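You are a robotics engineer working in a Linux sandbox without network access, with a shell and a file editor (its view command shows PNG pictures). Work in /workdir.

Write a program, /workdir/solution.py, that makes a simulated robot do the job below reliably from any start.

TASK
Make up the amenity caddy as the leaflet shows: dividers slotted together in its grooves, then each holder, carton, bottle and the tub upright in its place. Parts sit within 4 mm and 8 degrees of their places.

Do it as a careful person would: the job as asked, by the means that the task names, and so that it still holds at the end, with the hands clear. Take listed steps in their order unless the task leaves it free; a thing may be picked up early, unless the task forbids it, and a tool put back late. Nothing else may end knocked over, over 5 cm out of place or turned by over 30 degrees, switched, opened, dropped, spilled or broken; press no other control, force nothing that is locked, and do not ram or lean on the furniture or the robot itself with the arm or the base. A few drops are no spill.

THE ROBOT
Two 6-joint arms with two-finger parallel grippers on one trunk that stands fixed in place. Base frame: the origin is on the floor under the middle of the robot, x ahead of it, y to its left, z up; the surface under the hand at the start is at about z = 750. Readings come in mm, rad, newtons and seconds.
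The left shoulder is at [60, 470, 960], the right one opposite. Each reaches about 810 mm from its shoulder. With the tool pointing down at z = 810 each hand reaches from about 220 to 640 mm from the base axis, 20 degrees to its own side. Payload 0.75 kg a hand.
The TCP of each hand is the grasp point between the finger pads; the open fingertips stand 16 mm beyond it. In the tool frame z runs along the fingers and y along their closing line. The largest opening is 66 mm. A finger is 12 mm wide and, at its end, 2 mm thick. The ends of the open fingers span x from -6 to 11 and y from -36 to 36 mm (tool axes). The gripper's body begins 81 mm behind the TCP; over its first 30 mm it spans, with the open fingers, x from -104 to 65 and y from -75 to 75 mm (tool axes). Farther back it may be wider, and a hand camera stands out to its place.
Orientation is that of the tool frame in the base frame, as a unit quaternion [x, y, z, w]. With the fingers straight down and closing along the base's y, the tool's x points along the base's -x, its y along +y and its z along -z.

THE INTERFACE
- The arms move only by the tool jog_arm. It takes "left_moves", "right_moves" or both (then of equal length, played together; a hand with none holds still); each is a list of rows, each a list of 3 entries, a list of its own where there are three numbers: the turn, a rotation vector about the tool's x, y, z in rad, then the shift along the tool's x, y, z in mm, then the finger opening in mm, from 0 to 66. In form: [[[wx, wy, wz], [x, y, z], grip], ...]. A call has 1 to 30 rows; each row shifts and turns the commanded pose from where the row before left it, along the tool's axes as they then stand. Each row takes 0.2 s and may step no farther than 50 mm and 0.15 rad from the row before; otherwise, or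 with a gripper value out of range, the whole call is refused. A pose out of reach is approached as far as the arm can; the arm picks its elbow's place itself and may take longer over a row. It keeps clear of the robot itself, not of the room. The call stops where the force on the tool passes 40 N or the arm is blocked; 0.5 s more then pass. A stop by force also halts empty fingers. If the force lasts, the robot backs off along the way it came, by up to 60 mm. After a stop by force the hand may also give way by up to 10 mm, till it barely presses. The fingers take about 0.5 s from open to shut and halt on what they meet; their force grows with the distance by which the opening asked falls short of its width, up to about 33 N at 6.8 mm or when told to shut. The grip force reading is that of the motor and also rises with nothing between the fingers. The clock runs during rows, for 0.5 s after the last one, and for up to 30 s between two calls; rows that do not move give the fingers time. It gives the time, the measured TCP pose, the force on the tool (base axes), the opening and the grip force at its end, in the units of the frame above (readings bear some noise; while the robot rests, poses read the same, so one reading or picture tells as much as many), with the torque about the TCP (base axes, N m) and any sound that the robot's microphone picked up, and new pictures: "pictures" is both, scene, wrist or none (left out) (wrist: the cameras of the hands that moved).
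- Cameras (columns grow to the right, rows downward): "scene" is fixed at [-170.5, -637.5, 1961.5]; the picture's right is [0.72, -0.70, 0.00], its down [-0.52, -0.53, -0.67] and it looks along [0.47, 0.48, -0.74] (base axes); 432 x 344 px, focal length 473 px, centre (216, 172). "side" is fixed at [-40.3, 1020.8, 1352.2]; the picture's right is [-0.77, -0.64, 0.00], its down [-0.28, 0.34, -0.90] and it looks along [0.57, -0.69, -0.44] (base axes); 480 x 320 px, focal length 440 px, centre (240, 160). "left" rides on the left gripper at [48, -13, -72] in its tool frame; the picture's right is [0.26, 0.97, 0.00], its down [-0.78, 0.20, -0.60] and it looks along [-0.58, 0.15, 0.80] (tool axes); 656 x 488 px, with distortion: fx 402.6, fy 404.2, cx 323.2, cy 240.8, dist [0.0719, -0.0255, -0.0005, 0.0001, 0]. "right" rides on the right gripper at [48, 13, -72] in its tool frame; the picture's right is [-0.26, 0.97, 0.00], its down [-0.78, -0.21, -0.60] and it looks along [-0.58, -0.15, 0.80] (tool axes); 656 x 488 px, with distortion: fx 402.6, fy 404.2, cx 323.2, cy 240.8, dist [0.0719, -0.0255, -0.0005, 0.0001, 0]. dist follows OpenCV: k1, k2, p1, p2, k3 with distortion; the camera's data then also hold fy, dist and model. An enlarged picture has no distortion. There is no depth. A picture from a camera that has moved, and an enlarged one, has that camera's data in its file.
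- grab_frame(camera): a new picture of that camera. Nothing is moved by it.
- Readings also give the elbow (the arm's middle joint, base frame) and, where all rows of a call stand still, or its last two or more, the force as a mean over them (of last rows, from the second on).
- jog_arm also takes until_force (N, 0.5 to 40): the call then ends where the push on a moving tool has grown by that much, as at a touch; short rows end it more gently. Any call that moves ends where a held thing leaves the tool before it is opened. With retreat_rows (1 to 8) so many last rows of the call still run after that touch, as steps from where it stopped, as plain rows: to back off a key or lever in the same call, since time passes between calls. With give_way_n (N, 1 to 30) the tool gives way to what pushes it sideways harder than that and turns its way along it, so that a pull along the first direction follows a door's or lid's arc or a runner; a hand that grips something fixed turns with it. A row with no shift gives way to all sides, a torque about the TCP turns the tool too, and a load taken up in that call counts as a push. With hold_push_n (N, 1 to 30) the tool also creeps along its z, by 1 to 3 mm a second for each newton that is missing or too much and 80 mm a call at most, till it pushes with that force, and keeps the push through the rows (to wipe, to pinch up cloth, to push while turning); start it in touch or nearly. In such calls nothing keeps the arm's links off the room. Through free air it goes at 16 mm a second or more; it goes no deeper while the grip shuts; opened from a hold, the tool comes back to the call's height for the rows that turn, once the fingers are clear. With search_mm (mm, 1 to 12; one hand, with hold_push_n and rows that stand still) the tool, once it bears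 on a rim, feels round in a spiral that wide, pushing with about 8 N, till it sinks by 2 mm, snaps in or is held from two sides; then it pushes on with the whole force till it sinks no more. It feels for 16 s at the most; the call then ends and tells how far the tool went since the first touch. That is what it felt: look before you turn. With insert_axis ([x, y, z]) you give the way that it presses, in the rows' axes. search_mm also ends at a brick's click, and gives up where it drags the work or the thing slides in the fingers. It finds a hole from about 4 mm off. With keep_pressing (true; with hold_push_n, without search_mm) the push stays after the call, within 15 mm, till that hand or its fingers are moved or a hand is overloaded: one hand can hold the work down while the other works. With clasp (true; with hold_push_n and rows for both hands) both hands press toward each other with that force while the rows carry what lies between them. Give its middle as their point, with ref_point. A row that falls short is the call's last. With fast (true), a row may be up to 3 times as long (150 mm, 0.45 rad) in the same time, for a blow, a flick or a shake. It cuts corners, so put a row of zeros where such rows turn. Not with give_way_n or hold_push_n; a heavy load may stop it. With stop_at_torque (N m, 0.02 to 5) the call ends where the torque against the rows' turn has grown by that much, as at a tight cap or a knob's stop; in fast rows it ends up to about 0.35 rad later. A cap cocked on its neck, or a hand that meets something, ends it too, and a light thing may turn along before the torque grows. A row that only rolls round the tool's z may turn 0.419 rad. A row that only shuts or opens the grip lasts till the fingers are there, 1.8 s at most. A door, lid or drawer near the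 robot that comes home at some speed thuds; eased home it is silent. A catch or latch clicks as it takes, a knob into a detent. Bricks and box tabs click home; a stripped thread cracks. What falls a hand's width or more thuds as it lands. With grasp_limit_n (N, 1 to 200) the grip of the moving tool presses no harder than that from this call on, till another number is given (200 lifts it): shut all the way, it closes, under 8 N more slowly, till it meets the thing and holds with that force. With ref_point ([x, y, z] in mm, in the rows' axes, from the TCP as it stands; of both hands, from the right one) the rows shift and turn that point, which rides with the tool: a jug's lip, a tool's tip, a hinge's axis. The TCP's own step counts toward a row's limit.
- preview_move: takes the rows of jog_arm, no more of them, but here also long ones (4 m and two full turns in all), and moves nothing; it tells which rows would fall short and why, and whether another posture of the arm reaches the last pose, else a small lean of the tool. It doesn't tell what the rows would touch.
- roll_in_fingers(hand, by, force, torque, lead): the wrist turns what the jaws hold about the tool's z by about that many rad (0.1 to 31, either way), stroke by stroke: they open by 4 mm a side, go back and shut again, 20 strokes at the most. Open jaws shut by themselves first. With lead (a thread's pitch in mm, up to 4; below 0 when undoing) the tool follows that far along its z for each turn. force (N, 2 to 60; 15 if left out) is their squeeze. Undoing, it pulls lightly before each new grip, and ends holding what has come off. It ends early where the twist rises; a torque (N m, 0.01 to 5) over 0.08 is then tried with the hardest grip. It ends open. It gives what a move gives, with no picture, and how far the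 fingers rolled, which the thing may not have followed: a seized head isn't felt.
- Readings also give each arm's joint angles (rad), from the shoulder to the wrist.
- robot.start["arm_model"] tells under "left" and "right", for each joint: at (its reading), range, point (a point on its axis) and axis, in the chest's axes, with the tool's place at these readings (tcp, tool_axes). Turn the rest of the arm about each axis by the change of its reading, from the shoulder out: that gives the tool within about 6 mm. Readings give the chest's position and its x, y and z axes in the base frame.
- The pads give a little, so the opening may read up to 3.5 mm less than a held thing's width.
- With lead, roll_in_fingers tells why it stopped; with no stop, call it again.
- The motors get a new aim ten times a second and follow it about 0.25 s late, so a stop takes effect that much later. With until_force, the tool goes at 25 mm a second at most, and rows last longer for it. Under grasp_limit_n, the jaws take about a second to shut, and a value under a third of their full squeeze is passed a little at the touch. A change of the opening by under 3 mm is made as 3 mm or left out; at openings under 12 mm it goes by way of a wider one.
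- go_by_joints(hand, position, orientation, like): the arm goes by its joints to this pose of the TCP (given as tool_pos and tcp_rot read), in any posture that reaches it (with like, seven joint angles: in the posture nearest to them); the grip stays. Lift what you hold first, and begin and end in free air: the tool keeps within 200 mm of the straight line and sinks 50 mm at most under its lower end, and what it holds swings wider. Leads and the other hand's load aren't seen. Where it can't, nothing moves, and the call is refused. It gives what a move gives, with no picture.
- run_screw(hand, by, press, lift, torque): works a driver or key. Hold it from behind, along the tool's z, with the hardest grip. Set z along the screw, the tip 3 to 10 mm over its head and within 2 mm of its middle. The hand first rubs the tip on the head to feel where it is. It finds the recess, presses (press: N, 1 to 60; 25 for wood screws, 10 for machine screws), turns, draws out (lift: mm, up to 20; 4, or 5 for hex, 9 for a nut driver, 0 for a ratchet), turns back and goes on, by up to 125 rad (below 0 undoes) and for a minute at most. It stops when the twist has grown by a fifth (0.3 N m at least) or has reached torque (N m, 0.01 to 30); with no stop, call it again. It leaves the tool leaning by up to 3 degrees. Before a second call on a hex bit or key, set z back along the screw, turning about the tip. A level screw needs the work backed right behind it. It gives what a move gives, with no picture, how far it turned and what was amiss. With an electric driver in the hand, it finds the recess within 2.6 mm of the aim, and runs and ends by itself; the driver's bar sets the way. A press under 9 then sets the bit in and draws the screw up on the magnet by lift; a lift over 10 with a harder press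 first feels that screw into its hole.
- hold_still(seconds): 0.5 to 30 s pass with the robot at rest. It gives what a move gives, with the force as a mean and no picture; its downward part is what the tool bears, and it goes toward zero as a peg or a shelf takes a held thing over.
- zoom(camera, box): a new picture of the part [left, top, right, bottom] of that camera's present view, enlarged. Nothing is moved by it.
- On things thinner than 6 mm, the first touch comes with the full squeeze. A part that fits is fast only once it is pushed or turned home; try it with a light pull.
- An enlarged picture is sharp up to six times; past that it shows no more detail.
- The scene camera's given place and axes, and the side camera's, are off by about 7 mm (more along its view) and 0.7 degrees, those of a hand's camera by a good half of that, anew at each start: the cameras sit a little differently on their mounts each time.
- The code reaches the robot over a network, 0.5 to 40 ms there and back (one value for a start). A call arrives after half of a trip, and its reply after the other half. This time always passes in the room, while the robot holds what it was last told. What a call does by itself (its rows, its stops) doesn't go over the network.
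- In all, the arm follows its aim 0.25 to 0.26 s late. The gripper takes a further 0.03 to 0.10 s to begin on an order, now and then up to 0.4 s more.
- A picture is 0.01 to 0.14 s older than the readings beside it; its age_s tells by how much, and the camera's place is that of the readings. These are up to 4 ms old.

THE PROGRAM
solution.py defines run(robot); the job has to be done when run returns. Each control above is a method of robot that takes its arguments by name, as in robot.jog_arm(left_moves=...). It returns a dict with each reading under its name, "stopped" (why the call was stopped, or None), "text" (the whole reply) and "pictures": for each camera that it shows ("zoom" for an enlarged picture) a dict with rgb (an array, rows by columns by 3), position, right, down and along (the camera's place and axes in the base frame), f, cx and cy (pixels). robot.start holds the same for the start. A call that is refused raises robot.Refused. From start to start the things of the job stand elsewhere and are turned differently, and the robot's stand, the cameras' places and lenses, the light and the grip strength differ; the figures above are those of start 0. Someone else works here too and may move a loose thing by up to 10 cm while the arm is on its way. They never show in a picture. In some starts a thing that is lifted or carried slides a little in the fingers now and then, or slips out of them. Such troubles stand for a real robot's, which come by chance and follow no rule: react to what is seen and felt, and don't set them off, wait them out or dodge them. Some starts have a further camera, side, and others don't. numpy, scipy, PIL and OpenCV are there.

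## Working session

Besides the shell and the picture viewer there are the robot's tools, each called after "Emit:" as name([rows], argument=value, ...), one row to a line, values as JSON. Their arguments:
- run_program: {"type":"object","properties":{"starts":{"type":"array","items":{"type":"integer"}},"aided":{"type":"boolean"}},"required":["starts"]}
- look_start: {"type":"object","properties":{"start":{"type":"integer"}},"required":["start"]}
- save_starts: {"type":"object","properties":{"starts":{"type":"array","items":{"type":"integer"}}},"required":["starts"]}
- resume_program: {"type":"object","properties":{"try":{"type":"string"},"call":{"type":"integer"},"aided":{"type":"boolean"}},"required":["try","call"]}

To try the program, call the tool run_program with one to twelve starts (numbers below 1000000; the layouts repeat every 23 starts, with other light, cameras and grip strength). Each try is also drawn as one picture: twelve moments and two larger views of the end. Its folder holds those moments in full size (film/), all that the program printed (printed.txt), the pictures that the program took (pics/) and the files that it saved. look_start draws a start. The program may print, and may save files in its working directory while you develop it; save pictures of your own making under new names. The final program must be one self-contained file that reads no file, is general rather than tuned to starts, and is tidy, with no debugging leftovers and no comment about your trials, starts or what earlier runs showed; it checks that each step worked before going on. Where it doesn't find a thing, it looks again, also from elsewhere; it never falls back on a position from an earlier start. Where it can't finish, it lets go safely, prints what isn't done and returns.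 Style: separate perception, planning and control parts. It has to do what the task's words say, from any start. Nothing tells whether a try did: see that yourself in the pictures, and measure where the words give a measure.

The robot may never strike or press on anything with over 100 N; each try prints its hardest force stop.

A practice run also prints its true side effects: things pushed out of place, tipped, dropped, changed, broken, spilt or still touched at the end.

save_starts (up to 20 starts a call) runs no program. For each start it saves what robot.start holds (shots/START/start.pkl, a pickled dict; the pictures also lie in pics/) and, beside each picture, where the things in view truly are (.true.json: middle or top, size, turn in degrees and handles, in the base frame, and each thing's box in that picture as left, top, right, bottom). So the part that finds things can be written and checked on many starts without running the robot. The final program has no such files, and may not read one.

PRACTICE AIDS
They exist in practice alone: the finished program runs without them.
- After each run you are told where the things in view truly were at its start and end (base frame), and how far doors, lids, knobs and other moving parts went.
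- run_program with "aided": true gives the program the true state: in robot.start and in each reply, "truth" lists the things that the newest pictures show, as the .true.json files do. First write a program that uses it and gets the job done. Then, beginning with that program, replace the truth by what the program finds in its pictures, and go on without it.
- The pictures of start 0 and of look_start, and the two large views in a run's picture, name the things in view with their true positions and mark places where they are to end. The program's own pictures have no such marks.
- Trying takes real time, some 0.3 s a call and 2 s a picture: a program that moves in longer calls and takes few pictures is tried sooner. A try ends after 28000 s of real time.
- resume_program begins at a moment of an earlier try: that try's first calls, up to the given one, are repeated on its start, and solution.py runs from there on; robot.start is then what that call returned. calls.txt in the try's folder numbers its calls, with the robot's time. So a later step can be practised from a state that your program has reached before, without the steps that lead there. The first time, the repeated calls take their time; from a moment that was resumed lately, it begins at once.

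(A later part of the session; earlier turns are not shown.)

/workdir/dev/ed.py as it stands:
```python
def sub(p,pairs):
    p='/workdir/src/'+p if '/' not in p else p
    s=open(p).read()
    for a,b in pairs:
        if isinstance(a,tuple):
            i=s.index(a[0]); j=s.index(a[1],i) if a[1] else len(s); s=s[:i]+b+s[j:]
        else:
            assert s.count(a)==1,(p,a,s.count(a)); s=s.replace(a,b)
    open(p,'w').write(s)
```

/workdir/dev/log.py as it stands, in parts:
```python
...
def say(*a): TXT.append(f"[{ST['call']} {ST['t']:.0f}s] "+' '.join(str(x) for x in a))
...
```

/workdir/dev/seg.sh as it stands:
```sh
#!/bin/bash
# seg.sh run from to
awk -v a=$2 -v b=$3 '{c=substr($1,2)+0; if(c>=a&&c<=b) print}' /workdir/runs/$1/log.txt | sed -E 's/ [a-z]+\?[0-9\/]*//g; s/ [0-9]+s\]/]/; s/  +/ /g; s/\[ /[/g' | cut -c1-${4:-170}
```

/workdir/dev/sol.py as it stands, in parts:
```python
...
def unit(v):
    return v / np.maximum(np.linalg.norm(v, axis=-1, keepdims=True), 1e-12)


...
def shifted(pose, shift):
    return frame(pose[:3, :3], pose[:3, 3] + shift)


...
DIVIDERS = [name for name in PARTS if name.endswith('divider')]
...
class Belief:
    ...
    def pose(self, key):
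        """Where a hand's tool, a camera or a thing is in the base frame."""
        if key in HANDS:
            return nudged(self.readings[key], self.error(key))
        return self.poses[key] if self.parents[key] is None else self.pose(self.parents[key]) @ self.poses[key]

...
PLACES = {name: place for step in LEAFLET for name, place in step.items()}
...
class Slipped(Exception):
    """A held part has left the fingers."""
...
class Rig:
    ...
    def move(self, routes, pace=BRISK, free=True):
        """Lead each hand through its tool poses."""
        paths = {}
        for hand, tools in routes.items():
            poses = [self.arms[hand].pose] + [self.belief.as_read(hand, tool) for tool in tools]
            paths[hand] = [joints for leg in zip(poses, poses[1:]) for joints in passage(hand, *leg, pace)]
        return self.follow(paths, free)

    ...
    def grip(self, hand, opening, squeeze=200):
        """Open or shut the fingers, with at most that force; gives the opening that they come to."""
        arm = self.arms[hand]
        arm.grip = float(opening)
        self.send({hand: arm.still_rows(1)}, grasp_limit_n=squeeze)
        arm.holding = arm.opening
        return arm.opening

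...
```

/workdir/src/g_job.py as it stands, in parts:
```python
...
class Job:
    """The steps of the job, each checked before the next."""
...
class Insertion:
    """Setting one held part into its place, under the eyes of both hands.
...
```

Emit:
run_program(starts=[110,112,113,114])

```text
start 110: the program ran to its end; ended at 510 s after 352 calls; force stops 0; side effects: none; picture: runs/020_start110/film.png
truly, at the start (base frame, mm): amenity caddy middle [531.0, -69.0, 772.0], turned -85.0 degrees; long divider middle [462.0, 240.0, 772.0], turned -90.0 degrees; short divider middle [402.0, 308.0, 772.0], turned -90.0 degrees; short divider middle [402.0, 172.0, 772.0], turned -90.0 degrees; bottle holder middle [542.0, 300.0, 779.0], turned -90.0 degrees; bottle holder middle [542.0, 180.0, 779.0], turned -90.0 degrees; orange shampoo bottle middle [550.0, -374.0, 802.0], turned -90.0 degrees; white conditioner bottle middle [489.0, -335.0, 802.0], turned -127.0 degrees; green shower gel bottle middle [550.0, -432.0, 802.0], turned -90.0 degrees; pink lotion bottle middle [550.0, -316.0, 802.0], turned -90.0 degrees; blue dental kit carton middle [412.0, -400.0, 789.0], turned -90.0 degrees; yellow shower cap carton middle [412.0, -290.0, 789.0], turned -90.0 degrees; purple soap carton middle [494.0, -262.0, 786.0], turned 111.0 degrees; teal cotton pad tub middle [480.0, -400.0, 792.0], turned -90.0 degrees; toiletries tray middle [480.0, -345.0, 755.0], turned -90.0 degrees; fittings tray middle [480.0, 240.0, 759.0], turned -90.0 degrees
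truly, at the end (base frame, mm): amenity caddy middle [287.0, 2.0, 772.0], turned -92.0 degrees; long divider middle [277.0, 2.0, 777.0], turned -92.0 degrees; short divider middle [288.0, 31.0, 777.0], turned -2.0 degrees; short divider middle [285.0, -56.0, 777.0], turned -1.0 degrees; bottle holder middle [541.0, 300.0, 779.0], turned -90.0 degrees; bottle holder middle [309.0, 73.0, 784.0], turned -92.0 degrees; orange shampoo bottle middle [311.0, 94.0, 813.0], turned -136.0 degrees; white conditioner bottle middle [309.0, 55.0, 813.0], turned -131.0 degrees; green shower gel bottle middle [550.0, -432.0, 802.0], turned -90.0 degrees; pink lotion bottle middle [550.0, -316.0, 802.0], turned -90.0 degrees; blue dental kit carton middle [412.0, -400.0, 789.0], turned -90.0 degrees; yellow shower cap carton middle [412.0, -290.0, 789.0], turned -90.0 degrees; purple soap carton middle [494.0, -262.0, 786.0], turned 111.0 degrees; teal cotton pad tub middle [480.0, -400.0, 792.0], turned -90.0 degrees; toiletries tray middle [480.0, -345.0, 755.0], turned -90.0 degrees; fittings tray middle [479.0, 240.0, 759.0], turned -90.0 degrees
DROP first short divider
DROP shampoo
DROP conditioner
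calls 352 pics 120 sim 510s real 859s cpu 51s

start 112: the program ran to its end; ended at 214 s after 144 calls; force stops 0; side effects: none; picture: runs/020_start112/film.png
truly, at the start (base frame, mm): amenity caddy middle [493.0, 91.0, 772.0], turned -94.0 degrees; long divider middle [468.0, 397.0, 772.0], turned -91.0 degrees; short divider middle [410.0, 466.0, 772.0], turned -91.0 degrees; short divider middle [407.0, 330.0, 772.0], turned -91.0 degrees; bottle holder middle [556.0, 472.0, 779.0], turned -122.0 degrees; bottle holder middle [532.0, 353.0, 779.0], turned -137.0 degrees; orange shampoo bottle middle [550.0, -224.0, 802.0], turned -90.0 degrees; white conditioner bottle middle [550.0, -108.0, 802.0], turned -90.0 degrees; green shower gel bottle middle [550.0, -282.0, 802.0], turned -90.0 degrees; pink lotion bottle middle [550.0, -166.0, 802.0], turned -90.0 degrees; blue dental kit carton middle [412.0, -250.0, 789.0], turned -90.0 degrees; yellow shower cap carton middle [412.0, -140.0, 789.0], turned -90.0 degrees; purple soap carton middle [488.0, -170.0, 786.0], turned 76.0 degrees; teal cotton pad tub middle [480.0, -250.0, 792.0], turned -90.0 degrees; toiletries tray middle [480.0, -195.0, 755.0], turned -90.0 degrees; fittings tray middle [486.0, 396.0, 759.0], turned -92.0 degrees
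truly, at the end (base frame, mm): amenity caddy middle [294.0, 1.0, 772.0], turned -89.0 degrees; long divider middle [284.0, 1.0, 777.0], turned -89.0 degrees; short divider middle [441.0, 443.0, 757.0], turned -93.0 degrees; short divider middle [293.0, 31.0, 777.0], turned 1.0 degrees; bottle holder middle [553.0, 471.0, 779.0], turned -122.0 degrees; bottle holder middle [531.0, 353.0, 779.0], turned -137.0 degrees; orange shampoo bottle middle [550.0, -224.0, 802.0], turned -90.0 degrees; white conditioner bottle middle [550.0, -108.0, 802.0], turned -90.0 degrees; green shower gel bottle middle [550.0, -282.0, 802.0], turned -90.0 degrees; pink lotion bottle middle [550.0, -166.0, 802.0], turned -90.0 degrees; blue dental kit carton middle [412.0, -250.0, 789.0], turned -90.0 degrees; yellow shower cap carton middle [412.0, -140.0, 789.0], turned -90.0 degrees; purple soap carton middle [488.0, -170.0, 786.0], turned 76.0 degrees; teal cotton pad tub middle [480.0, -250.0, 792.0], turned -90.0 degrees; toiletries tray middle [480.0, -195.0, 755.0], turned -90.0 degrees; folded teal t-shirt middle [505.0, -498.0, 781.0], turned -89.0 degrees
DROP second short divider
Traceback (most recent call last):
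  File "solution.py", line 2174, in run
    try: _run(Spy(robot))
         ~~~~^^^^^^^^^^^^
  File "solution.py", line 2105, in run
    job.fill()
    ~~~~~~~~^^
  File "solution.py", line 2134, in g
    r=f(self,*a,**k)
  File "solution.py", line 1947, in fill
    self.install(name)
    ~~~~~~~~~~~~^^^^^^
  File "solution.py", line 2134, in g
    r=f(self,*a,**k)
  File "solution.py", line 1934, in install
    grasp = self.fetch(name)
  File "solution.py", line 2134, in g
    r=f(self,*a,**k)
  File "solution.py", line 1914, in fetch
    self.lookout.study(name)
    ~~~~~~~~~~~~~~~~~~^^^^^^
  File "solution.py", line 2134, in g
    r=f(self,*a,**k)
  File "solution.py", line 1735, in study
    hand, looks = HANDS[self.last_seen[name][1] < 0], []
                  ~~~~~^^^^^^^^^^^^^^^^^^^^^^^^^^^^^
TypeError: tuple indices must be integers or slices, not numpy.bool

calls 144 pics 48 sim 214s real 345s cpu 29s

start 113: the program ran to its end; ended at 421 s after 294 calls; force stops 0; side effects: none; picture: runs/020_start113/film.png
truly, at the start (base frame, mm): amenity caddy middle [500.0, 44.0, 772.0], turned -100.0 degrees; long divider middle [462.0, 340.0, 772.0], turned -90.0 degrees; short divider middle [402.0, 408.0, 772.0], turned -90.0 degrees; short divider middle [402.0, 272.0, 772.0], turned -90.0 degrees; bottle holder middle [525.0, 390.0, 779.0], turned 64.0 degrees; bottle holder middle [542.0, 280.0, 779.0], turned -90.0 degrees; orange shampoo bottle middle [558.0, -289.0, 802.0], turned -88.0 degrees; white conditioner bottle middle [555.0, -173.0, 802.0], turned -88.0 degrees; green shower gel bottle middle [560.0, -347.0, 802.0], turned -88.0 degrees; pink lotion bottle middle [557.0, -231.0, 802.0], turned -88.0 degrees;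 blue dental kit carton middle [421.0, -319.0, 789.0], turned -88.0 degrees; yellow shower cap carton middle [418.0, -209.0, 789.0], turned -88.0 degrees; purple soap carton middle [486.0, -202.0, 786.0], turned -88.0 degrees; teal cotton pad tub middle [494.0, -283.0, 792.0], turned 63.0 degrees; toiletries tray middle [487.0, -262.0, 755.0], turned -88.0 degrees; fittings tray middle [480.0, 340.0, 759.0], turned -90.0 degrees
truly, at the end (base frame, mm): amenity caddy middle [289.0, 0.0, 772.0], turned -89.0 degrees; long divider middle [279.0, 0.0, 777.0], turned -89.0 degrees; short divider middle [289.0, 29.0, 777.0], turned 1.0 degrees; short divider middle [290.0, -58.0, 777.0], turned 1.0 degrees; bottle holder middle [524.0, 390.0, 779.0], turned 64.0 degrees; bottle holder middle [309.0, 72.0, 784.0], turned -89.0 degrees; orange shampoo bottle middle [310.0, 92.0, 813.0], turned -43.0 degrees; white conditioner bottle middle [311.0, 53.0, 813.0], turned -43.0 degrees; green shower gel bottle middle [560.0, -347.0, 802.0], turned -88.0 degrees; pink lotion bottle middle [557.0, -231.0, 802.0], turned -88.0 degrees; blue dental kit carton middle [421.0, -319.0, 789.0], turned -88.0 degrees; yellow shower cap carton middle [418.0, -209.0, 789.0], turned -88.0 degrees; purple soap carton middle [486.0, -202.0, 786.0], turned -88.0 degrees; teal cotton pad tub middle [494.0, -283.0, 792.0], turned 63.0 degrees; fittings tray middle [479.0, 340.0, 759.0], turned -90.0 degrees; toiletries tray middle [487.0, -262.0, 755.0], turned -88.0 degrees
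DROP shampoo
DROP conditioner
calls 294 pics 105 sim 421s real 714s cpu 41s

start 114: the program ran to its end; ended at 451 s after 315 calls; force stops 0; side effects: none; picture: runs/020_start114/film.png
truly, at the start (base frame, mm): amenity caddy middle [533.0, 35.0, 772.0], turned -96.0 degrees; long divider middle [462.0, 340.0, 772.0], turned -90.0 degrees; short divider middle [402.0, 408.0, 772.0], turned -90.0 degrees; short divider middle [402.0, 272.0, 772.0], turned -90.0 degrees; bottle holder middle [523.0, 411.0, 779.0], turned -179.0 degrees; bottle holder middle [542.0, 280.0, 779.0], turned -90.0 degrees; orange shampoo bottle middle [550.0, -274.0, 802.0], turned -90.0 degrees; white conditioner bottle middle [550.0, -158.0, 802.0], turned -90.0 degrees; green shower gel bottle middle [550.0, -332.0, 802.0], turned -90.0 degrees; pink lotion bottle middle [550.0, -216.0, 802.0], turned -90.0 degrees; blue dental kit carton middle [412.0, -300.0, 789.0], turned -90.0 degrees; yellow shower cap carton middle [412.0, -190.0, 789.0], turned -90.0 degrees; purple soap carton middle [480.0, -185.0, 786.0], turned -90.0 degrees; teal cotton pad tub middle [480.0, -300.0, 792.0], turned -90.0 degrees; toiletries tray middle [480.0, -245.0, 755.0], turned -90.0 degrees
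truly, at the end (base frame, mm): amenity caddy middle [314.0, 35.0, 772.0], turned -88.0 degrees; long divider middle [304.0, 34.0, 777.0], turned -88.0 degrees; short divider middle [314.0, 64.0, 777.0], turned 2.0 degrees; short divider middle [316.0, -23.0, 777.0], turned 2.0 degrees; bottle holder middle [521.0, 411.0, 779.0], turned -179.0 degrees; bottle holder middle [334.0, 107.0, 784.0], turned -88.0 degrees; orange shampoo bottle middle [334.0, 128.0, 813.0], turned -33.0 degrees; white conditioner bottle middle [334.0, 89.0, 813.0], turned -32.0 degrees; green shower gel bottle middle [550.0, -332.0, 802.0], turned -90.0 degrees; pink lotion bottle middle [550.0, -216.0, 802.0], turned -90.0 degrees; blue dental kit carton middle [412.0, -300.0, 789.0], turned -90.0 degrees; yellow shower cap carton middle [412.0, -190.0, 789.0], turned -90.0 degrees; purple soap carton middle [480.0, -185.0, 786.0], turned -90.0 degrees; teal cotton pad tub middle [480.0, -300.0, 792.0], turned -90.0 degrees; fittings tray middle [475.0, 340.0, 759.0], turned -90.0 degrees; toiletries tray middle [480.0, -245.0, 755.0], turned -90.0 degrees
DROP shampoo
DROP conditioner
calls 315 pics 112 sim 451s real 786s cpu 44s
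```

```bash
cd /workdir && for s in 110 112 113 114; do echo == $s; grep -E "DROP|search .* True|study|hand_over|FAILED" runs/020_start$s/log.txt | awk '/DROP/{f=1} f' | cut -c1-170; done
```

```text
== 110
[114 167s] DROP first short divider [400.3 302.4 810.4]
[118 177s] search fishdi True [404.  301.8 755. ] -90 t0 [  0.  -22.4   0.    0. ]
[256 360s] DROP shampoo [ 534.5 -346.7  840.8]
[260 370s] search shamp True [ 533.5 -347.6  755. ] -0 t0 
[306 438s] DROP conditioner [ 475.8 -306.   831.9]
[310 446s] search condi True [ 475.6 -305.8  755. ] -0 t0 
== 112
[138 199s] DROP second short divider [410.9 447.1 813.6]
[142 209s] search seshdi True [426.2 443.3 759.2] -94 t90 [20.  -6.   0.  -0.9]
[144 214s] ## study second short divider
    self.lookout.study(name)
  File "solution.py", line 1735, in study
== 113
[208 292s] DROP shampoo [ 538.4 -267.6  809. ]
[211 297s] search shamp True [ 539.2 -268.   755. ] 0 t0 
[254 357s] DROP conditioner [ 550.4 -168.   805. ]
[258 368s] search condi True [ 550.4 -168.3  755. ] 0 t0 
== 114
[219 303s] DROP shampoo [ 535.5 -269.6  818.4]
[223 312s] search shamp True [ 538.6 -272.8  755. ] 0 t0 
[269 376s] DROP conditioner [ 529.1 -148.3  809.4]
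[273 386s] search condi True [ 529.9 -148.1  755. ] 0 t0 
```

```bash
cd /workdir && python3 - <<'EOF'
import sys; sys.path.insert(0,'dev')
from ed import sub
sub('g_job.py',[("HANDS[self.last_seen[name][1] < 0], []","'left' if self.last_seen[name][1] > 0 else 'right', []")])
EOF
cat > dev/x6.py <<'EOF'
# drop some parts once after lifting, in a shortened job
_once=set(); _r=Insertion.run; _rng=[None]
DROP=DIVIDERS
for _n in ['first holder','shampoo','conditioner','second holder','tub','soap','shower cap','dental kit','shower gel','lotion']: PLACES.pop(_n)
def _run_ins(self):
    rig,belief,h,name=self.rig,self.belief,self.hand,self.name
    if _rng[0] is None: _rng[0]=np.random.default_rng(int(abs(rig.robot.start['left_tool_pos'][0]*10+rig.robot.start['right_tool_pos'][1]*7)))
    rng=_rng[0]
    if name in DROP and name not in _once:
        _once.add(name)
        goal=shifted(belief.pose(h),unit((np.array([300,0,0])-belief.pose(h)[:3,3])*(1,1,0))*rng.uniform(0,30)+Z*rng.uniform(25,75))
        rig.move({h:[shifted(belief.pose(h),Z*(goal[2,3]-belief.pose(h)[2,3])),goal]})
        say('DROP',name,belief.pose(name)[:3,3]); print('DROP',name)
        rig.grip(h,self.grasp.width+4); raise Slipped(h)
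    return _r(self)
Insertion.run=_run_ins
Job.push_caddy_back=lambda *a: None
EOF
./build.sh dev/log.py dev/x6.py && python3 -c "import solution"
```

```text
(no output)
```

Emit:
run_program(starts=[112,113,114,115])

```text
start 112: the program ran to its end; ended at 586 s after 344 calls; force stops 0; side effects: none; picture: runs/021_start112/film.png
truly, at the start (base frame, mm): amenity caddy middle [493.0, 91.0, 772.0], turned -94.0 degrees; long divider middle [468.0, 397.0, 772.0], turned -91.0 degrees; short divider middle [410.0, 466.0, 772.0], turned -91.0 degrees; short divider middle [407.0, 330.0, 772.0], turned -91.0 degrees; bottle holder middle [556.0, 472.0, 779.0], turned -122.0 degrees; bottle holder middle [532.0, 353.0, 779.0], turned -137.0 degrees; orange shampoo bottle middle [550.0, -224.0, 802.0], turned -90.0 degrees; white conditioner bottle middle [550.0, -108.0, 802.0], turned -90.0 degrees; green shower gel bottle middle [550.0, -282.0, 802.0], turned -90.0 degrees; pink lotion bottle middle [550.0, -166.0, 802.0], turned -90.0 degrees; blue dental kit carton middle [412.0, -250.0, 789.0], turned -90.0 degrees; yellow shower cap carton middle [412.0, -140.0, 789.0], turned -90.0 degrees; purple soap carton middle [488.0, -170.0, 786.0], turned 76.0 degrees; teal cotton pad tub middle [480.0, -250.0, 792.0], turned -90.0 degrees; toiletries tray middle [480.0, -195.0, 755.0], turned -90.0 degrees; fittings tray middle [486.0, 396.0, 759.0], turned -92.0 degrees
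truly, at the end (base frame, mm): amenity caddy middle [293.0, 3.0, 772.0], turned -89.0 degrees; long divider middle [284.0, 2.0, 777.0], turned -89.0 degrees; short divider middle [293.0, 33.0, 777.0], turned 1.0 degrees; short divider middle [294.0, -55.0, 777.0], turned 1.0 degrees; bottle holder middle [555.0, 472.0, 779.0], turned -122.0 degrees; bottle holder middle [532.0, 353.0, 779.0], turned -137.0 degrees; orange shampoo bottle middle [550.0, -224.0, 802.0], turned -90.0 degrees; white conditioner bottle middle [550.0, -108.0, 802.0], turned -90.0 degrees; green shower gel bottle middle [550.0, -282.0, 802.0], turned -90.0 degrees; pink lotion bottle middle [550.0, -166.0, 802.0], turned -90.0 degrees; blue dental kit carton middle [412.0, -250.0, 789.0], turned -90.0 degrees; yellow shower cap carton middle [412.0, -140.0, 789.0], turned -90.0 degrees; purple soap carton middle [488.0, -170.0, 786.0], turned 76.0 degrees; teal cotton pad tub middle [480.0, -250.0, 792.0], turned -90.0 degrees; fittings tray middle [486.0, 396.0, 759.0], turned -92.0 degrees; toiletries tray middle [480.0, -195.0, 755.0], turned -90.0 degrees
DROP long divider
DROP first short divider
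DROP second short divider
calls 344 pics 112 sim 586s real 918s cpu 67s

start 113: the program ran to its end; ended at 535 s after 320 calls; force stops 1, the hardest at 48 N; side effects: none; picture: runs/021_start113/film.png
truly, at the start (base frame, mm): amenity caddy middle [500.0, 44.0, 772.0], turned -100.0 degrees; long divider middle [462.0, 340.0, 772.0], turned -90.0 degrees; short divider middle [402.0, 408.0, 772.0], turned -90.0 degrees; short divider middle [402.0, 272.0, 772.0], turned -90.0 degrees; bottle holder middle [525.0, 390.0, 779.0], turned 64.0 degrees; bottle holder middle [542.0, 280.0, 779.0], turned -90.0 degrees; orange shampoo bottle middle [558.0, -289.0, 802.0], turned -88.0 degrees; white conditioner bottle middle [555.0, -173.0, 802.0], turned -88.0 degrees; green shower gel bottle middle [560.0, -347.0, 802.0], turned -88.0 degrees; pink lotion bottle middle [557.0, -231.0, 802.0], turned -88.0 degrees; blue dental kit carton middle [421.0, -319.0, 789.0], turned -88.0 degrees; yellow shower cap carton middle [418.0, -209.0, 789.0], turned -88.0 degrees; purple soap carton middle [486.0, -202.0, 786.0], turned -88.0 degrees; teal cotton pad tub middle [494.0, -283.0, 792.0], turned 63.0 degrees; toiletries tray middle [487.0, -262.0, 755.0], turned -88.0 degrees; fittings tray middle [480.0, 340.0, 759.0], turned -90.0 degrees
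truly, at the end (base frame, mm): amenity caddy middle [289.0, 2.0, 772.0], turned -89.0 degrees; long divider middle [279.0, 2.0, 777.0], turned -89.0 degrees; short divider middle [288.0, 33.0, 777.0], turned 1.0 degrees; short divider middle [289.0, -56.0, 777.0], turned 1.0 degrees; bottle holder middle [530.0, 391.0, 779.0], turned 64.0 degrees; bottle holder middle [548.0, 281.0, 779.0], turned -91.0 degrees; orange shampoo bottle middle [558.0, -289.0, 802.0], turned -88.0 degrees; white conditioner bottle middle [555.0, -173.0, 802.0], turned -88.0 degrees; green shower gel bottle middle [560.0, -347.0, 802.0], turned -88.0 degrees; pink lotion bottle middle [557.0, -231.0, 802.0], turned -88.0 degrees; blue dental kit carton middle [421.0, -319.0, 789.0], turned -88.0 degrees; yellow shower cap carton middle [418.0, -209.0, 789.0], turned -88.0 degrees; purple soap carton middle [486.0, -202.0, 786.0], turned -88.0 degrees; teal cotton pad tub middle [494.0, -283.0, 792.0], turned 63.0 degrees; fittings tray middle [488.0, 341.0, 759.0], turned -90.0 degrees; toiletries tray middle [487.0, -262.0, 755.0], turned -88.0 degrees
DROP long divider
DROP first short divider
DROP second short divider
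calls 320 pics 109 sim 535s real 838s cpu 68s

start 114: the program ran to its end; ended at 271 s after 112 calls; force stops 0; side effects: none; picture: runs/021_start114/film.png
truly, at the start (base frame, mm): amenity caddy middle [533.0, 35.0, 772.0], turned -96.0 degrees; long divider middle [462.0, 340.0, 772.0], turned -90.0 degrees; short divider middle [402.0, 408.0, 772.0], turned -90.0 degrees; short divider middle [402.0, 272.0, 772.0], turned -90.0 degrees; bottle holder middle [523.0, 411.0, 779.0], turned -179.0 degrees; bottle holder middle [542.0, 280.0, 779.0], turned -90.0 degrees; orange shampoo bottle middle [550.0, -274.0, 802.0], turned -90.0 degrees; white conditioner bottle middle [550.0, -158.0, 802.0], turned -90.0 degrees; green shower gel bottle middle [550.0, -332.0, 802.0], turned -90.0 degrees; pink lotion bottle middle [550.0, -216.0, 802.0], turned -90.0 degrees; blue dental kit carton middle [412.0, -300.0, 789.0], turned -90.0 degrees; yellow shower cap carton middle [412.0, -190.0, 789.0], turned -90.0 degrees; purple soap carton middle [480.0, -185.0, 786.0], turned -90.0 degrees; teal cotton pad tub middle [480.0, -300.0, 792.0], turned -90.0 degrees; toiletries tray middle [480.0, -245.0, 755.0], turned -90.0 degrees
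truly, at the end (base frame, mm): amenity caddy middle [309.0, 35.0, 772.0], turned -89.0 degrees; long divider middle [434.0, 319.0, 760.0], turned -89.0 degrees; short divider middle [402.0, 408.0, 772.0], turned -90.0 degrees; short divider middle [402.0, 272.0, 772.0], turned -90.0 degrees; bottle holder middle [523.0, 411.0, 779.0], turned -179.0 degrees; bottle holder middle [542.0, 280.0, 779.0], turned -90.0 degrees; orange shampoo bottle middle [550.0, -274.0, 802.0], turned -90.0 degrees; white conditioner bottle middle [550.0, -158.0, 802.0], turned -90.0 degrees; green shower gel bottle middle [550.0, -332.0, 802.0], turned -90.0 degrees; pink lotion bottle middle [550.0, -216.0, 802.0], turned -90.0 degrees; blue dental kit carton middle [412.0, -300.0, 789.0], turned -90.0 degrees; yellow shower cap carton middle [412.0, -190.0, 789.0], turned -90.0 degrees; purple soap carton middle [480.0, -185.0, 786.0], turned -90.0 degrees; teal cotton pad tub middle [480.0, -300.0, 792.0], turned -90.0 degrees; fittings tray middle [480.0, 340.0, 759.0], turned -90.0 degrees; toiletries tray middle [480.0, -245.0, 755.0], turned -90.0 degrees
DROP long divider
Not done: could not pick up the long divider. Parts not in their places: long divider, first short divider, second short divider
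calls 112 pics 41 sim 271s real 399s cpu 71s

start 115: the program ran to its end; ended at 435 s after 279 calls; force stops 0; side effects: none; picture: runs/021_start115/film.png
truly, at the start (base frame, mm): amenity caddy middle [527.0, -12.0, 772.0], turned -96.0 degrees; long divider middle [462.0, 290.0, 772.0], turned -90.0 degrees; short divider middle [402.0, 358.0, 772.0], turned -90.0 degrees; short divider middle [402.0, 222.0, 772.0], turned -90.0 degrees; bottle holder middle [542.0, 350.0, 779.0], turned -90.0 degrees; bottle holder middle [526.0, 237.0, 779.0], turned 66.0 degrees; orange shampoo bottle middle [557.0, -324.0, 802.0], turned -89.0 degrees; white conditioner bottle middle [554.0, -208.0, 802.0], turned -89.0 degrees; green shower gel bottle middle [559.0, -382.0, 802.0], turned -89.0 degrees; pink lotion bottle middle [556.0, -266.0, 802.0], turned -89.0 degrees; blue dental kit carton middle [420.0, -353.0, 789.0], turned -89.0 degrees; yellow shower cap carton middle [417.0, -243.0, 789.0], turned -89.0 degrees; purple soap carton middle [485.0, -237.0, 786.0], turned -89.0 degrees; teal cotton pad tub middle [492.0, -323.0, 792.0], turned 68.0 degrees; fittings tray middle [480.0, 290.0, 759.0], turned -90.0 degrees; toiletries tray middle [487.0, -296.0, 755.0], turned -89.0 degrees
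truly, at the end (base frame, mm): amenity caddy middle [317.0, -15.0, 772.0], turned -90.0 degrees; long divider middle [307.0, -15.0, 777.0], turned -90.0 degrees; short divider middle [317.0, 15.0, 777.0], turned 0.0 degrees; short divider middle [318.0, -73.0, 777.0], turned 0.0 degrees; bottle holder middle [540.0, 350.0, 779.0], turned -90.0 degrees; bottle holder middle [524.0, 237.0, 779.0], turned 66.0 degrees; orange shampoo bottle middle [557.0, -324.0, 802.0], turned -89.0 degrees; white conditioner bottle middle [554.0, -208.0, 802.0], turned -89.0 degrees; green shower gel bottle middle [559.0, -382.0, 802.0], turned -89.0 degrees; pink lotion bottle middle [556.0, -266.0, 802.0], turned -89.0 degrees; blue dental kit carton middle [420.0, -353.0, 789.0], turned -89.0 degrees; yellow shower cap carton middle [417.0, -243.0, 789.0], turned -89.0 degrees; purple soap carton middle [485.0, -237.0, 786.0], turned -89.0 degrees; teal cotton pad tub middle [492.0, -323.0, 792.0], turned 68.0 degrees; toiletries tray middle [487.0, -296.0, 755.0], turned -89.0 degrees; fittings tray middle [479.0, 290.0, 759.0], turned -90.0 degrees
DROP long divider
DROP first short divider
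DROP second short divider
calls 279 pics 97 sim 435s real 720s cpu 57s
```

```bash
cd /workdir && for s in 112 113 114 115; do echo == $s; grep -E "DROP|search .* True|study|hand_over|FAILED|STOPPED|## (take_hold|release|put_down)| grip " runs/021_start$s/log.txt | awk '/DROP/{f=1} f' | cut -c1-150; done
```

```text
== 112
[59 104s] DROP long divider [456.6 376.7 844.9]
[60 105s]  grip l 8.0 -> 7.5 0.1
[65 119s] search lodi True [433.8 378.8 753.3] -80 t85 [32.9  0.5  0.   8.5]
[67 126s] ## study long divider
[74 146s] ## take_hold long divider
[82 163s]  grip l 0 -> 32.8 32.7
[83 165s] ## hand_over long divider
[85 171s] ## take_hold long divider
[95 183s]  grip r 0 -> 3.0 33.4
[96 184s]  grip l 48.0 -> 47.8 0.1
[102 198s] #FAILED approach
[102 198s] ## put_down right
[107 212s]  grip r 20.513676705446244 -> 20.8 0.1
[108 215s] ## take_hold long divider
[116 230s]  grip r 0 -> 2.8 33.2
[158 299s] #FAILED enter
[163 303s] #FAILED approach
[163 303s] ## put_down right
[168 319s]  grip r 22.0 -> 21.8 0.0
[169 321s] ## take_hold long divider
[177 336s]  grip r 0 -> 2.8 33.3
[209 378s] ## release
[210 379s]  grip r 16.0 -> 15.8 0.0
[213 381s] ## take_hold first short divider
[219 389s]  grip l 0 -> 2.8 33.3
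[221 392s] DROP first short divider [403.5 461.7 828.7]
[222 393s]  grip l 8.0 -> 7.5 0.1
[225 402s] search fishdi True [374.7 464.7 755.3] -91 t51 [27.4  0.  -6.1 -8.7]
[227 408s] ## study first short divider
[234 424s] ## take_hold first short divider
[243 440s]  grip l 0 -> 35.0 33.3
[244 442s] ## hand_over first short divider
[246 447s] ## take_hold first short divider
[253 457s]  grip r 0 -> 2.8 33.0
[254 458s]  grip l 48.0 -> 47.8 0.0
[283 495s] ## release
[284 497s]  grip r 14 -> 13.8 0.2
[287 498s] ## take_hold second short divider
[295 508s]  grip l 0 -> 2.8 32.5
[297 512s] DROP second short divider [402.9 325.4 834.1]
[298 513s]  grip l 8.0 -> 7.5 0.1
[301 524s] search seshdi True [403.9 327.4 755. ] -92 t0 [  0.  -28.3   0.    0. ]
[303 528s] ## take_hold second short divider
[309 537s]  grip l 0 -> 2.8 33.0
[336 570s] ## release
[337 572s]  grip l 14 -> 13.8 0.1
== 113
[60 108s] DROP long divider [456.  314.5 832.3]
[61 109s]  grip l 8.0 -> 8.0 0.1
[64 118s] search lodi True [457.7 315.3 755. ] -90 t0 [  0.  -93.5   0.    0. ]
[66 122s] ## take_hold long divider
[74 133s]  grip l 0 -> 3.0 26.7
[128 201s] ## release
[129 203s]  grip l 16.0 -> 16.0 0.0
[132 204s] ## take_hold first short divider
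[142 218s]  grip l 0 -> 3.0 27.6
[144 220s] DROP first short divider [401.8 386.3 809.7]
[145 222s]  grip l 8.0 -> 8.0 0.1
[152 240s] search fishdi True [412.1 385.  767.3] -95 t110 [26.3  0.7  0.  -3.3]
[154 247s] ## study first short divider
[161 262s] ## take_hold first short divider
[169 278s] STOPPED stopped in row 4 (left hand): the force on the tool passed its limit at 48 N (the readings are from after the stop); the commanded 
[170 280s] #FAILED take_hold
[173 286s] ## study first short divider
[180 303s] ## take_hold first short divider
[189 319s]  grip l 0 -> 0.0 20.9
[190 321s]  grip l 48.0 -> 46.4 0.1
[190 321s] #FAILED take_hold
[193 328s] search fishdi True [380.3 393.  755.1] -81 t49 [  0.  -61.6 -57.9 -56.4]
[193 328s] ## study first short divider
[200 347s] ## take_hold first short divider
[207 362s]  grip l 0 -> 33.1 27.8
[208 363s] ## hand_over first short divider
[210 370s] ## take_hold first short divider
[218 383s]  grip r 0 -> 3.0 27.2
[219 385s]  grip l 48.0 -> 47.9 0.1
[251 429s] ## release
[252 431s]  grip r 14 -> 14.1 0.0
[255 433s] ## take_hold second short divider
[261 443s]  grip l 0 -> 3.0 26.9
[263 446s] DROP second short divider [399.7 248.2 805.7]
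[264 447s]  grip l 8.0 -> 8.0 0.2
[267 456s] search seshdi True [400.7 249.8 755. ] -88 t0 [  0.  -37.6   0.    0. ]
[269 460s] ## take_hold second short divider
[276 471s]  grip l 0 -> 3.0 27.3
[312 518s] ## release
[313 520s]  grip l 14 -> 14.1 0.2
== 114
[43 82s] DROP long divider [450.6 316.8 853. ]
[44 83s]  grip l 8.0 -> 7.6 0.1
[46 88s] search lodi True [449.5 316.9 760.4] -89 t90 [  0.  -78.  -99.  -96.6]
[48 95s] ## study long divider
[57 119s] ## study long divider
[66 145s] ## study long divider
[75 170s] ## study long divider
[84 194s] ## study long divider
[93 220s] ## study long divider
[102 245s] ## study long divider
== 115
[41 77s] DROP long divider [454.6 267.1 817.9]
[42 78s]  grip l 8.0 -> 7.6 0.1
[45 87s] search lodi True [456.5 267.3 755. ] -91 t0 [  0.  -80.5   0.    0. ]
[47 91s] ## take_hold long divider
[54 102s]  grip l 0 -> 2.8 32.9
[87 141s] ## release
[88 142s]  grip l 16.0 -> 15.9 0.1
[91 144s] ## take_hold first short divider
[100 155s]  grip l 0 -> 2.8 33.1
[102 158s] DROP first short divider [403.3 333.1 843.4]
[103 160s]  grip l 8.0 -> 7.6 0.1
[106 168s] search fishdi True [414.6 318.6 757.8] -93 t90 [37.2 -3.4  0.  -2. ]
[108 172s] ## study first short divider
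[115 189s] ## take_hold first short divider
[121 202s]  grip l 0 -> 32.9 33.0
[122 203s] ## hand_over first short divider
[124 209s] ## take_hold first short divider
[131 220s]  grip r 0 -> 0.0 25.6
[132 222s]  grip r 21.05833318228531 -> 20.9 0.1
[132 222s] #FAILED take_hold
[134 223s] ## take_hold first short divider
[141 232s]  grip r 0 -> 3.0 32.6
[142 233s]  grip l 48.0 -> 47.8 0.1
[189 294s] ## release
[190 295s]  grip r 14 -> 13.8 0.1
[193 296s] ## take_hold second short divider
[201 315s]  grip l 0 -> 2.8 33.1
[203 318s] DROP second short divider [389.2 198.4 806.8]
[204 318s]  grip l 8.0 -> 7.6 0.0
[206 324s] search seshdi True [394.9 203.6 757.2] -90 t79 [  0.  -23.9 -23.6 -25.3]
[208 328s] ## study second short divider
[215 344s] ## take_hold second short divider
[224 360s]  grip l 0 -> 32.9 33.1
[225 361s] ## hand_over second short divider
[227 366s] ## take_hold second short divider
[238 380s]  grip r 0 -> 2.8 33.0
[239 381s]  grip l 48.0 -> 47.8 0.1
[271 420s] ## release
[272 423s]  grip r 14 -> 13.8 0.1
```

```bash
cd /workdir && dev/seg.sh 021_start113 152 200 210; cat dev/rep.py | head -50
```

```text
[152] look l fitr+100/189~7 seshdi+94/78 fiho+100/87 seho+99/135
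[152] search fishdi True [412.1 385. 767.3] -95 t110 [26.3 0.7 0. -3.3]
[152] ## inspect [412.1 385. ] 450 ['first short divider']
[153] mv l [252.4 502.2 1085.2] miss [0.2 3.4 -2.1] [-0.9 0.3 0.5] F [3.3 1.9 2.4] 
[154] look l fitr+89/234~13 fishdi+79/90~2 seshdi+86/78 fiho+95/130 seho+100/125
[154] ## study first short divider
[154] ## inspect [411.1 383.9] 300 ['left']
[155] mv l [384.1 492.3 962.6] miss [-2.4 0.1 -0.4] [-0.6 0.3 0. ] F [-5.5 0.2 -1.3] 
[156] look l caddy+80/312~9 fitr+96/164~4 lodi+94/93 fishdi+76/87 seshdi+86/78~2 fiho+97/53 seho+97/65
[156] ## inspect [412.3 383.7] 300 ['left']
[158] mv l [346.6 293.4 962.6] miss [1.6 1.1 -0.5] [0.2 -0.3 0.3] F [0.1 0.1 -2.3] 
[159] look l fitr+82/109~3 fishdi+88/88 fiho+87/26 seho+99/119
[159] ## inspect [411.9 384.2] 300 ['left']
[160] mv l [300.8 395.9 962.6] miss [0.9 1.3 2.3] [-0.5 -0.6 0.3] F [-0.7 0.1 -0.4] 
[161] look l fitr+96/154~2 fishdi+94/81 seshdi+87/29 fiho+98/128 seho+97/109
[161] ## take_hold first short divider
[162] mv l [459.7 420.8 825.3] miss [0.1 -0.5 -2.6] [-0.1 0.5 -0.1] F [1.6 0.3 4.2] 
[163] look l fishdi+84/66~2
[164] mv l [442.6 422.6 786.9] miss [4. -2. 7.2] [-0.4 -0.8 0.1] F [8.9 0.4 18.2] 
[165] look l fishdi+90/100
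[166] mv l [441.7 422.8 785.1] miss [4.5 -3.5 8.2] [-0.7 -1.2 -0.1] F [7.2 -1.2 22.6] 
[167] mv l [441.7 422.8 785.1] miss [4.7 -3.4 8. ] [-0.6 -1.3 -0.1] F [10.4 -3.5 28.8] 
[168] mv l [441.7 422.8 785.1] miss [4.7 -3.4 7.9] [-0.6 -1.3 -0.1] F [12.2 -4.1 31.2] 
[169] STOPPED stopped in row 4 (left hand): the force on the tool passed its limit at 48 N (the readings are from after the stop); the commanded pose is now the measured one
[169] TEXT stops so far: 1, the hardest at 48 N | stopped in row 4 (left hand): the force on the tool passed its limit at 48 N (the readings are from after the stop); the commanded pose is now the measured one
[170] TEXT stops so far: 1, the hardest at 48 N
[170] mv l [437.4 423.2 775.6] miss [8.7 -4. 18. ] [-0.5 -1.5 -0.2] F [-5.6 0.5 1.3] C
[170] #FAILED take_hold
[171] TEXT stops so far: 1, the hardest at 48 N
[171] mv l [446. 419.3 843.6] miss [-5.3 4. -12.7] [1.4 1.3 0.3] F [-1.6 -0.5 -6. ] 
[171] ## inspect [412.3 384.3] 410
[172] TEXT stops so far: 1, the hardest at 48 N
[172] mv l [242.3 342.6 1052.5] miss [-3. 1.2 -0.5] [0.3 -0.6 -0. ] F [-0.7 -1.2 0.8] 
[173] look l fitr+99/178~4 fishdi+84/84 seshdi+97/50 fiho+100/110 seho+96/110
[173] ## study first short divider
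[173] ## inspect [412.6 384.1] 300 ['left']
[174] TEXT stops so far: 1, the hardest at 48 N
[174] mv l [385.6 492.5 962.6] miss [-1.5 -0.7 -1.1] [-0.3 -0. 0.1] F [1.8 -0.3 -1.1] 
[175] look l caddy+82/314~8 fitr+96/172 lodi+93/92 fishdi+75/87 seshdi+89/60 fiho+96/41 seho+98/49
[175] ## inspect [413. 384.] 300 ['left']
[176] TEXT stops so far: 1, the hardest at 48 N
[177] TEXT stops so far: 1, the hardest at 48 N
[177] mv l [347.3 293.7 962.6] miss [-0.2 0.7 -2.7] [0.8 -0.2 -0.1] F [4.7 -3.2 0.5] 
[178] look l fitr+81/110~3 fishdi+90/87 fiho+84/21 seho+99/100
[178] ## inspect [412.7 384.2] 300 ['left']
[179] TEXT stops so far: 1, the hardest at 48 N
[179] mv l [301.6 395.9 962.6] miss [-1.9 0.1 2.2] [-0. -0.9 0. ] F [1.1 -1.6 0.9] 
[180] look l fitr+97/151~2 fishdi+93/78 seshdi+94/21 fiho+98/112 seho+98/109
[180] ## take_hold first short divider
[181] TEXT stops so far: 1, the hardest at 48 N
[181] mv l [451.2 335.6 825.5] miss [-1.4 1.9 -2.2] [0.6 0.2 0.2] F [2.4 -0.4 3.8] 
[182] look l fishdi+96/116~3 fitr+100/104
[183] TEXT stops so far: 1, the hardest at 48 N
[183] mv l [434.6 344. 788.2] miss [0.9 0.2 -0.9] [0.1 0.2 -0.4] F [2.2 -2.1 2.4] 
[184] look l fishdi+100/143 fitr+78/88
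[185] TEXT stops so far: 1, the hardest at 48 N
[185] mv l [433.9 344.1 786.4] miss [1.3 0.5 0.6] [0. -0.4 0.6] F [11. -4.8 -4.2] 
[186] TEXT stops so far: 1, the hardest at 48 N
[186] mv l [429.6 344.5 776.8] miss [3.9 1.2 4.9] [0.5 -0.6 -0.3] F [8.4 -2.6 13.7] C
[187] TEXT stops so far: 1, the hardest at 48 N
[187] mv l [429.6 344.5 776.8] miss [4. 1.2 4.7] [0.4 -0.7 -0.3] F [10.1 -1.4 15.8] 
[188] TEXT stops so far: 1, the hardest at 48 N
[188] mv l [429.6 344.5 776.8] miss [3.9 1.3 4.8] [0.2 -0.6 -0.1] F [9.9 -1.4 16.6] 
[189] TEXT stops so far: 1, the hardest at 48 N
[189] grip l 0 -> 0.0 20.9
[190] TEXT stops so far: 1, the hardest at 48 N
[190] grip l 48.0 -> 46.4 0.1
[190] #FAILED take_hold
[191] TEXT stops so far: 1, the hardest at 48 N
[191] mv l [428.1 342.3 831.4] miss [-1. -1.4 -0.1] [-0.4 0.1 0. ] F [-1.6 0.9 -5.2] 
[191] ## inspect [411.8 384.2] 410
[192] TEXT stops so far: 1, the hardest at 48 N
[192] mv l [240.1 418.3 1052.5] miss [-4.8 -1.5 -1.1] [-0.1 -0.7 -0.2] F [-0.5 -0.6 -2.1] 
[193] look l fitr+91/177~9 fishdi!1/77 seshdi+98/50 fiho+98/109 seho+97/111
[193] ## lose first short divider
[193] search fishdi True [380.3 393. 755.1] -81 t49 [0. -61.6 -57.9 -56.4]
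[193] ## study first short divider
[193] ## inspect [380.3 393. ] 300 ['left']
[194] TEXT stops so far: 1, the hardest at 48 N
[194] mv l [353.4 501.4 962.6] miss [-2.1 -2.9 -0.2] [-0.8 -0.3 -0.1] F [-1.5 -0.5 -1.3] 
[195] look l caddy+86/325~7 fitr+92/223~7 lodi+89/86 fishdi+88/86~6 seshdi+90/64~7 fiho+96/21~4 seho+98/42~3
[195] ## inspect [381.2 391.1] 300 ['left']
[196] TEXT stops so far: 1, the hardest at 48 N
[197] TEXT stops so far: 1, the hardest at 48 N
[197] mv l [315.5 300.8 962.6] miss [-0.7 -1. -1.8] [0.5 -0.2 -0.2] F [2.3 -2.5 -0.5] 
[198] look l fitr+87/121~5 fishdi+86/63~3 seho+98/86~2
[198] ## inspect [379.8 392.9] 300 ['left']
[199] TEXT stops so far: 1, the hardest at 48 N
[199] mv l [268.8 404.6 962.6] miss [-1.4 -1.4 1.4] [-0.4 -1. 0. ] F [-0.7 -0.5 0.2] 
[200] look l fitr+86/130~5 fishdi+83/71 seshdi+94/35 fiho+99/121 seho+97/107
[200] ## take_hold first short divider
# replay helpers: looks(run) -> list of (call,hand,pre,post,gains); view(run,look)
import sys; sys.path.insert(0,'/workdir/dev')
from dbg import *
import os,copy
def load(run): return pickle.load(open(f'/workdir/runs/{run}/log.pkl','rb'))
def looks(run):
    L=[l for l in load(run) if l[0]=='look']
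    files=sorted((f for f in glob.glob(f'/workdir/runs/{run}/pics/*.png') if not os.path.basename(f).startswith('000')),key=lambda f:int(os.path.basename(f).split('_')[0]))
    return {l[1]:(l,f) for l,f in zip(L,files)}
def belief_of(d):
    b=Belief.__new__(Belief); b.__dict__.update(copy.deepcopy(d)); b.covariance=b.covariance.astype(float); return b
def view_of(item,post=True):
    l,f=item; j=json.load(open(f[:-4]+'.json')); j['rgb']=cv2.imread(f)[...,::-1]
    if 'dist' not in j: j['dist']=[0.0719,-0.0255,-0.0005,0.0001,0]
    v=View(j,l[5]); b=belief_of(l[4 if post else 3]); 
    if not post: b.readings=dict(l[4]['readings'])
    v.pose=b.pose((l[2],'camera')); return v,b,l[2]
if __name__=='__main__':
    # rep.py run call [call...]  -> tmp/a.jpg with overlays ; call may be N or N:x0,y0,x1,y1 ; suffix r = raw
    ims=[]; run=None
    for a in sys.argv[1:]:
        if '_' in a: run=a; LL=looks(run); continue
        c,_,box=a.partition(':'); raw=c.endswith('r'); c=int(c.rstrip('r'))
        v,b,h=view_of(LL[c]); sc=1
        if box: box=list(map(int,box.split(','))); sc=656/(box[2]-box[0])
        im=overlay(v,[] if raw else b.bodies()+[b.veil(x) for x in HANDS],scale=sc)
        if box: im=im[int(box[1]*sc):int(box[1]*sc)+488,int(box[0]*sc):int(box[0]*sc)+656]; im=cv2.copyMakeBorder(im,0,488-im.shape[0],0,656-im.shape[1],cv2.BORDER_CONSTANT)
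        im=np.ascontiguousarray(im); cv2.putText(im,f'{run[4:]} {c} {h}',(5,20),0,.6,(255,255,255),2); ims.append(im)
    cv2.imwrite('/workdir/tmp/a.jpg',mont(ims,2 if len(ims)<5 else 3),[1,88])
```

```bash
cd /workdir && python3 dev/rep.py 021_start113 156 159 161 163 165 184
```

```text
(no output)
```

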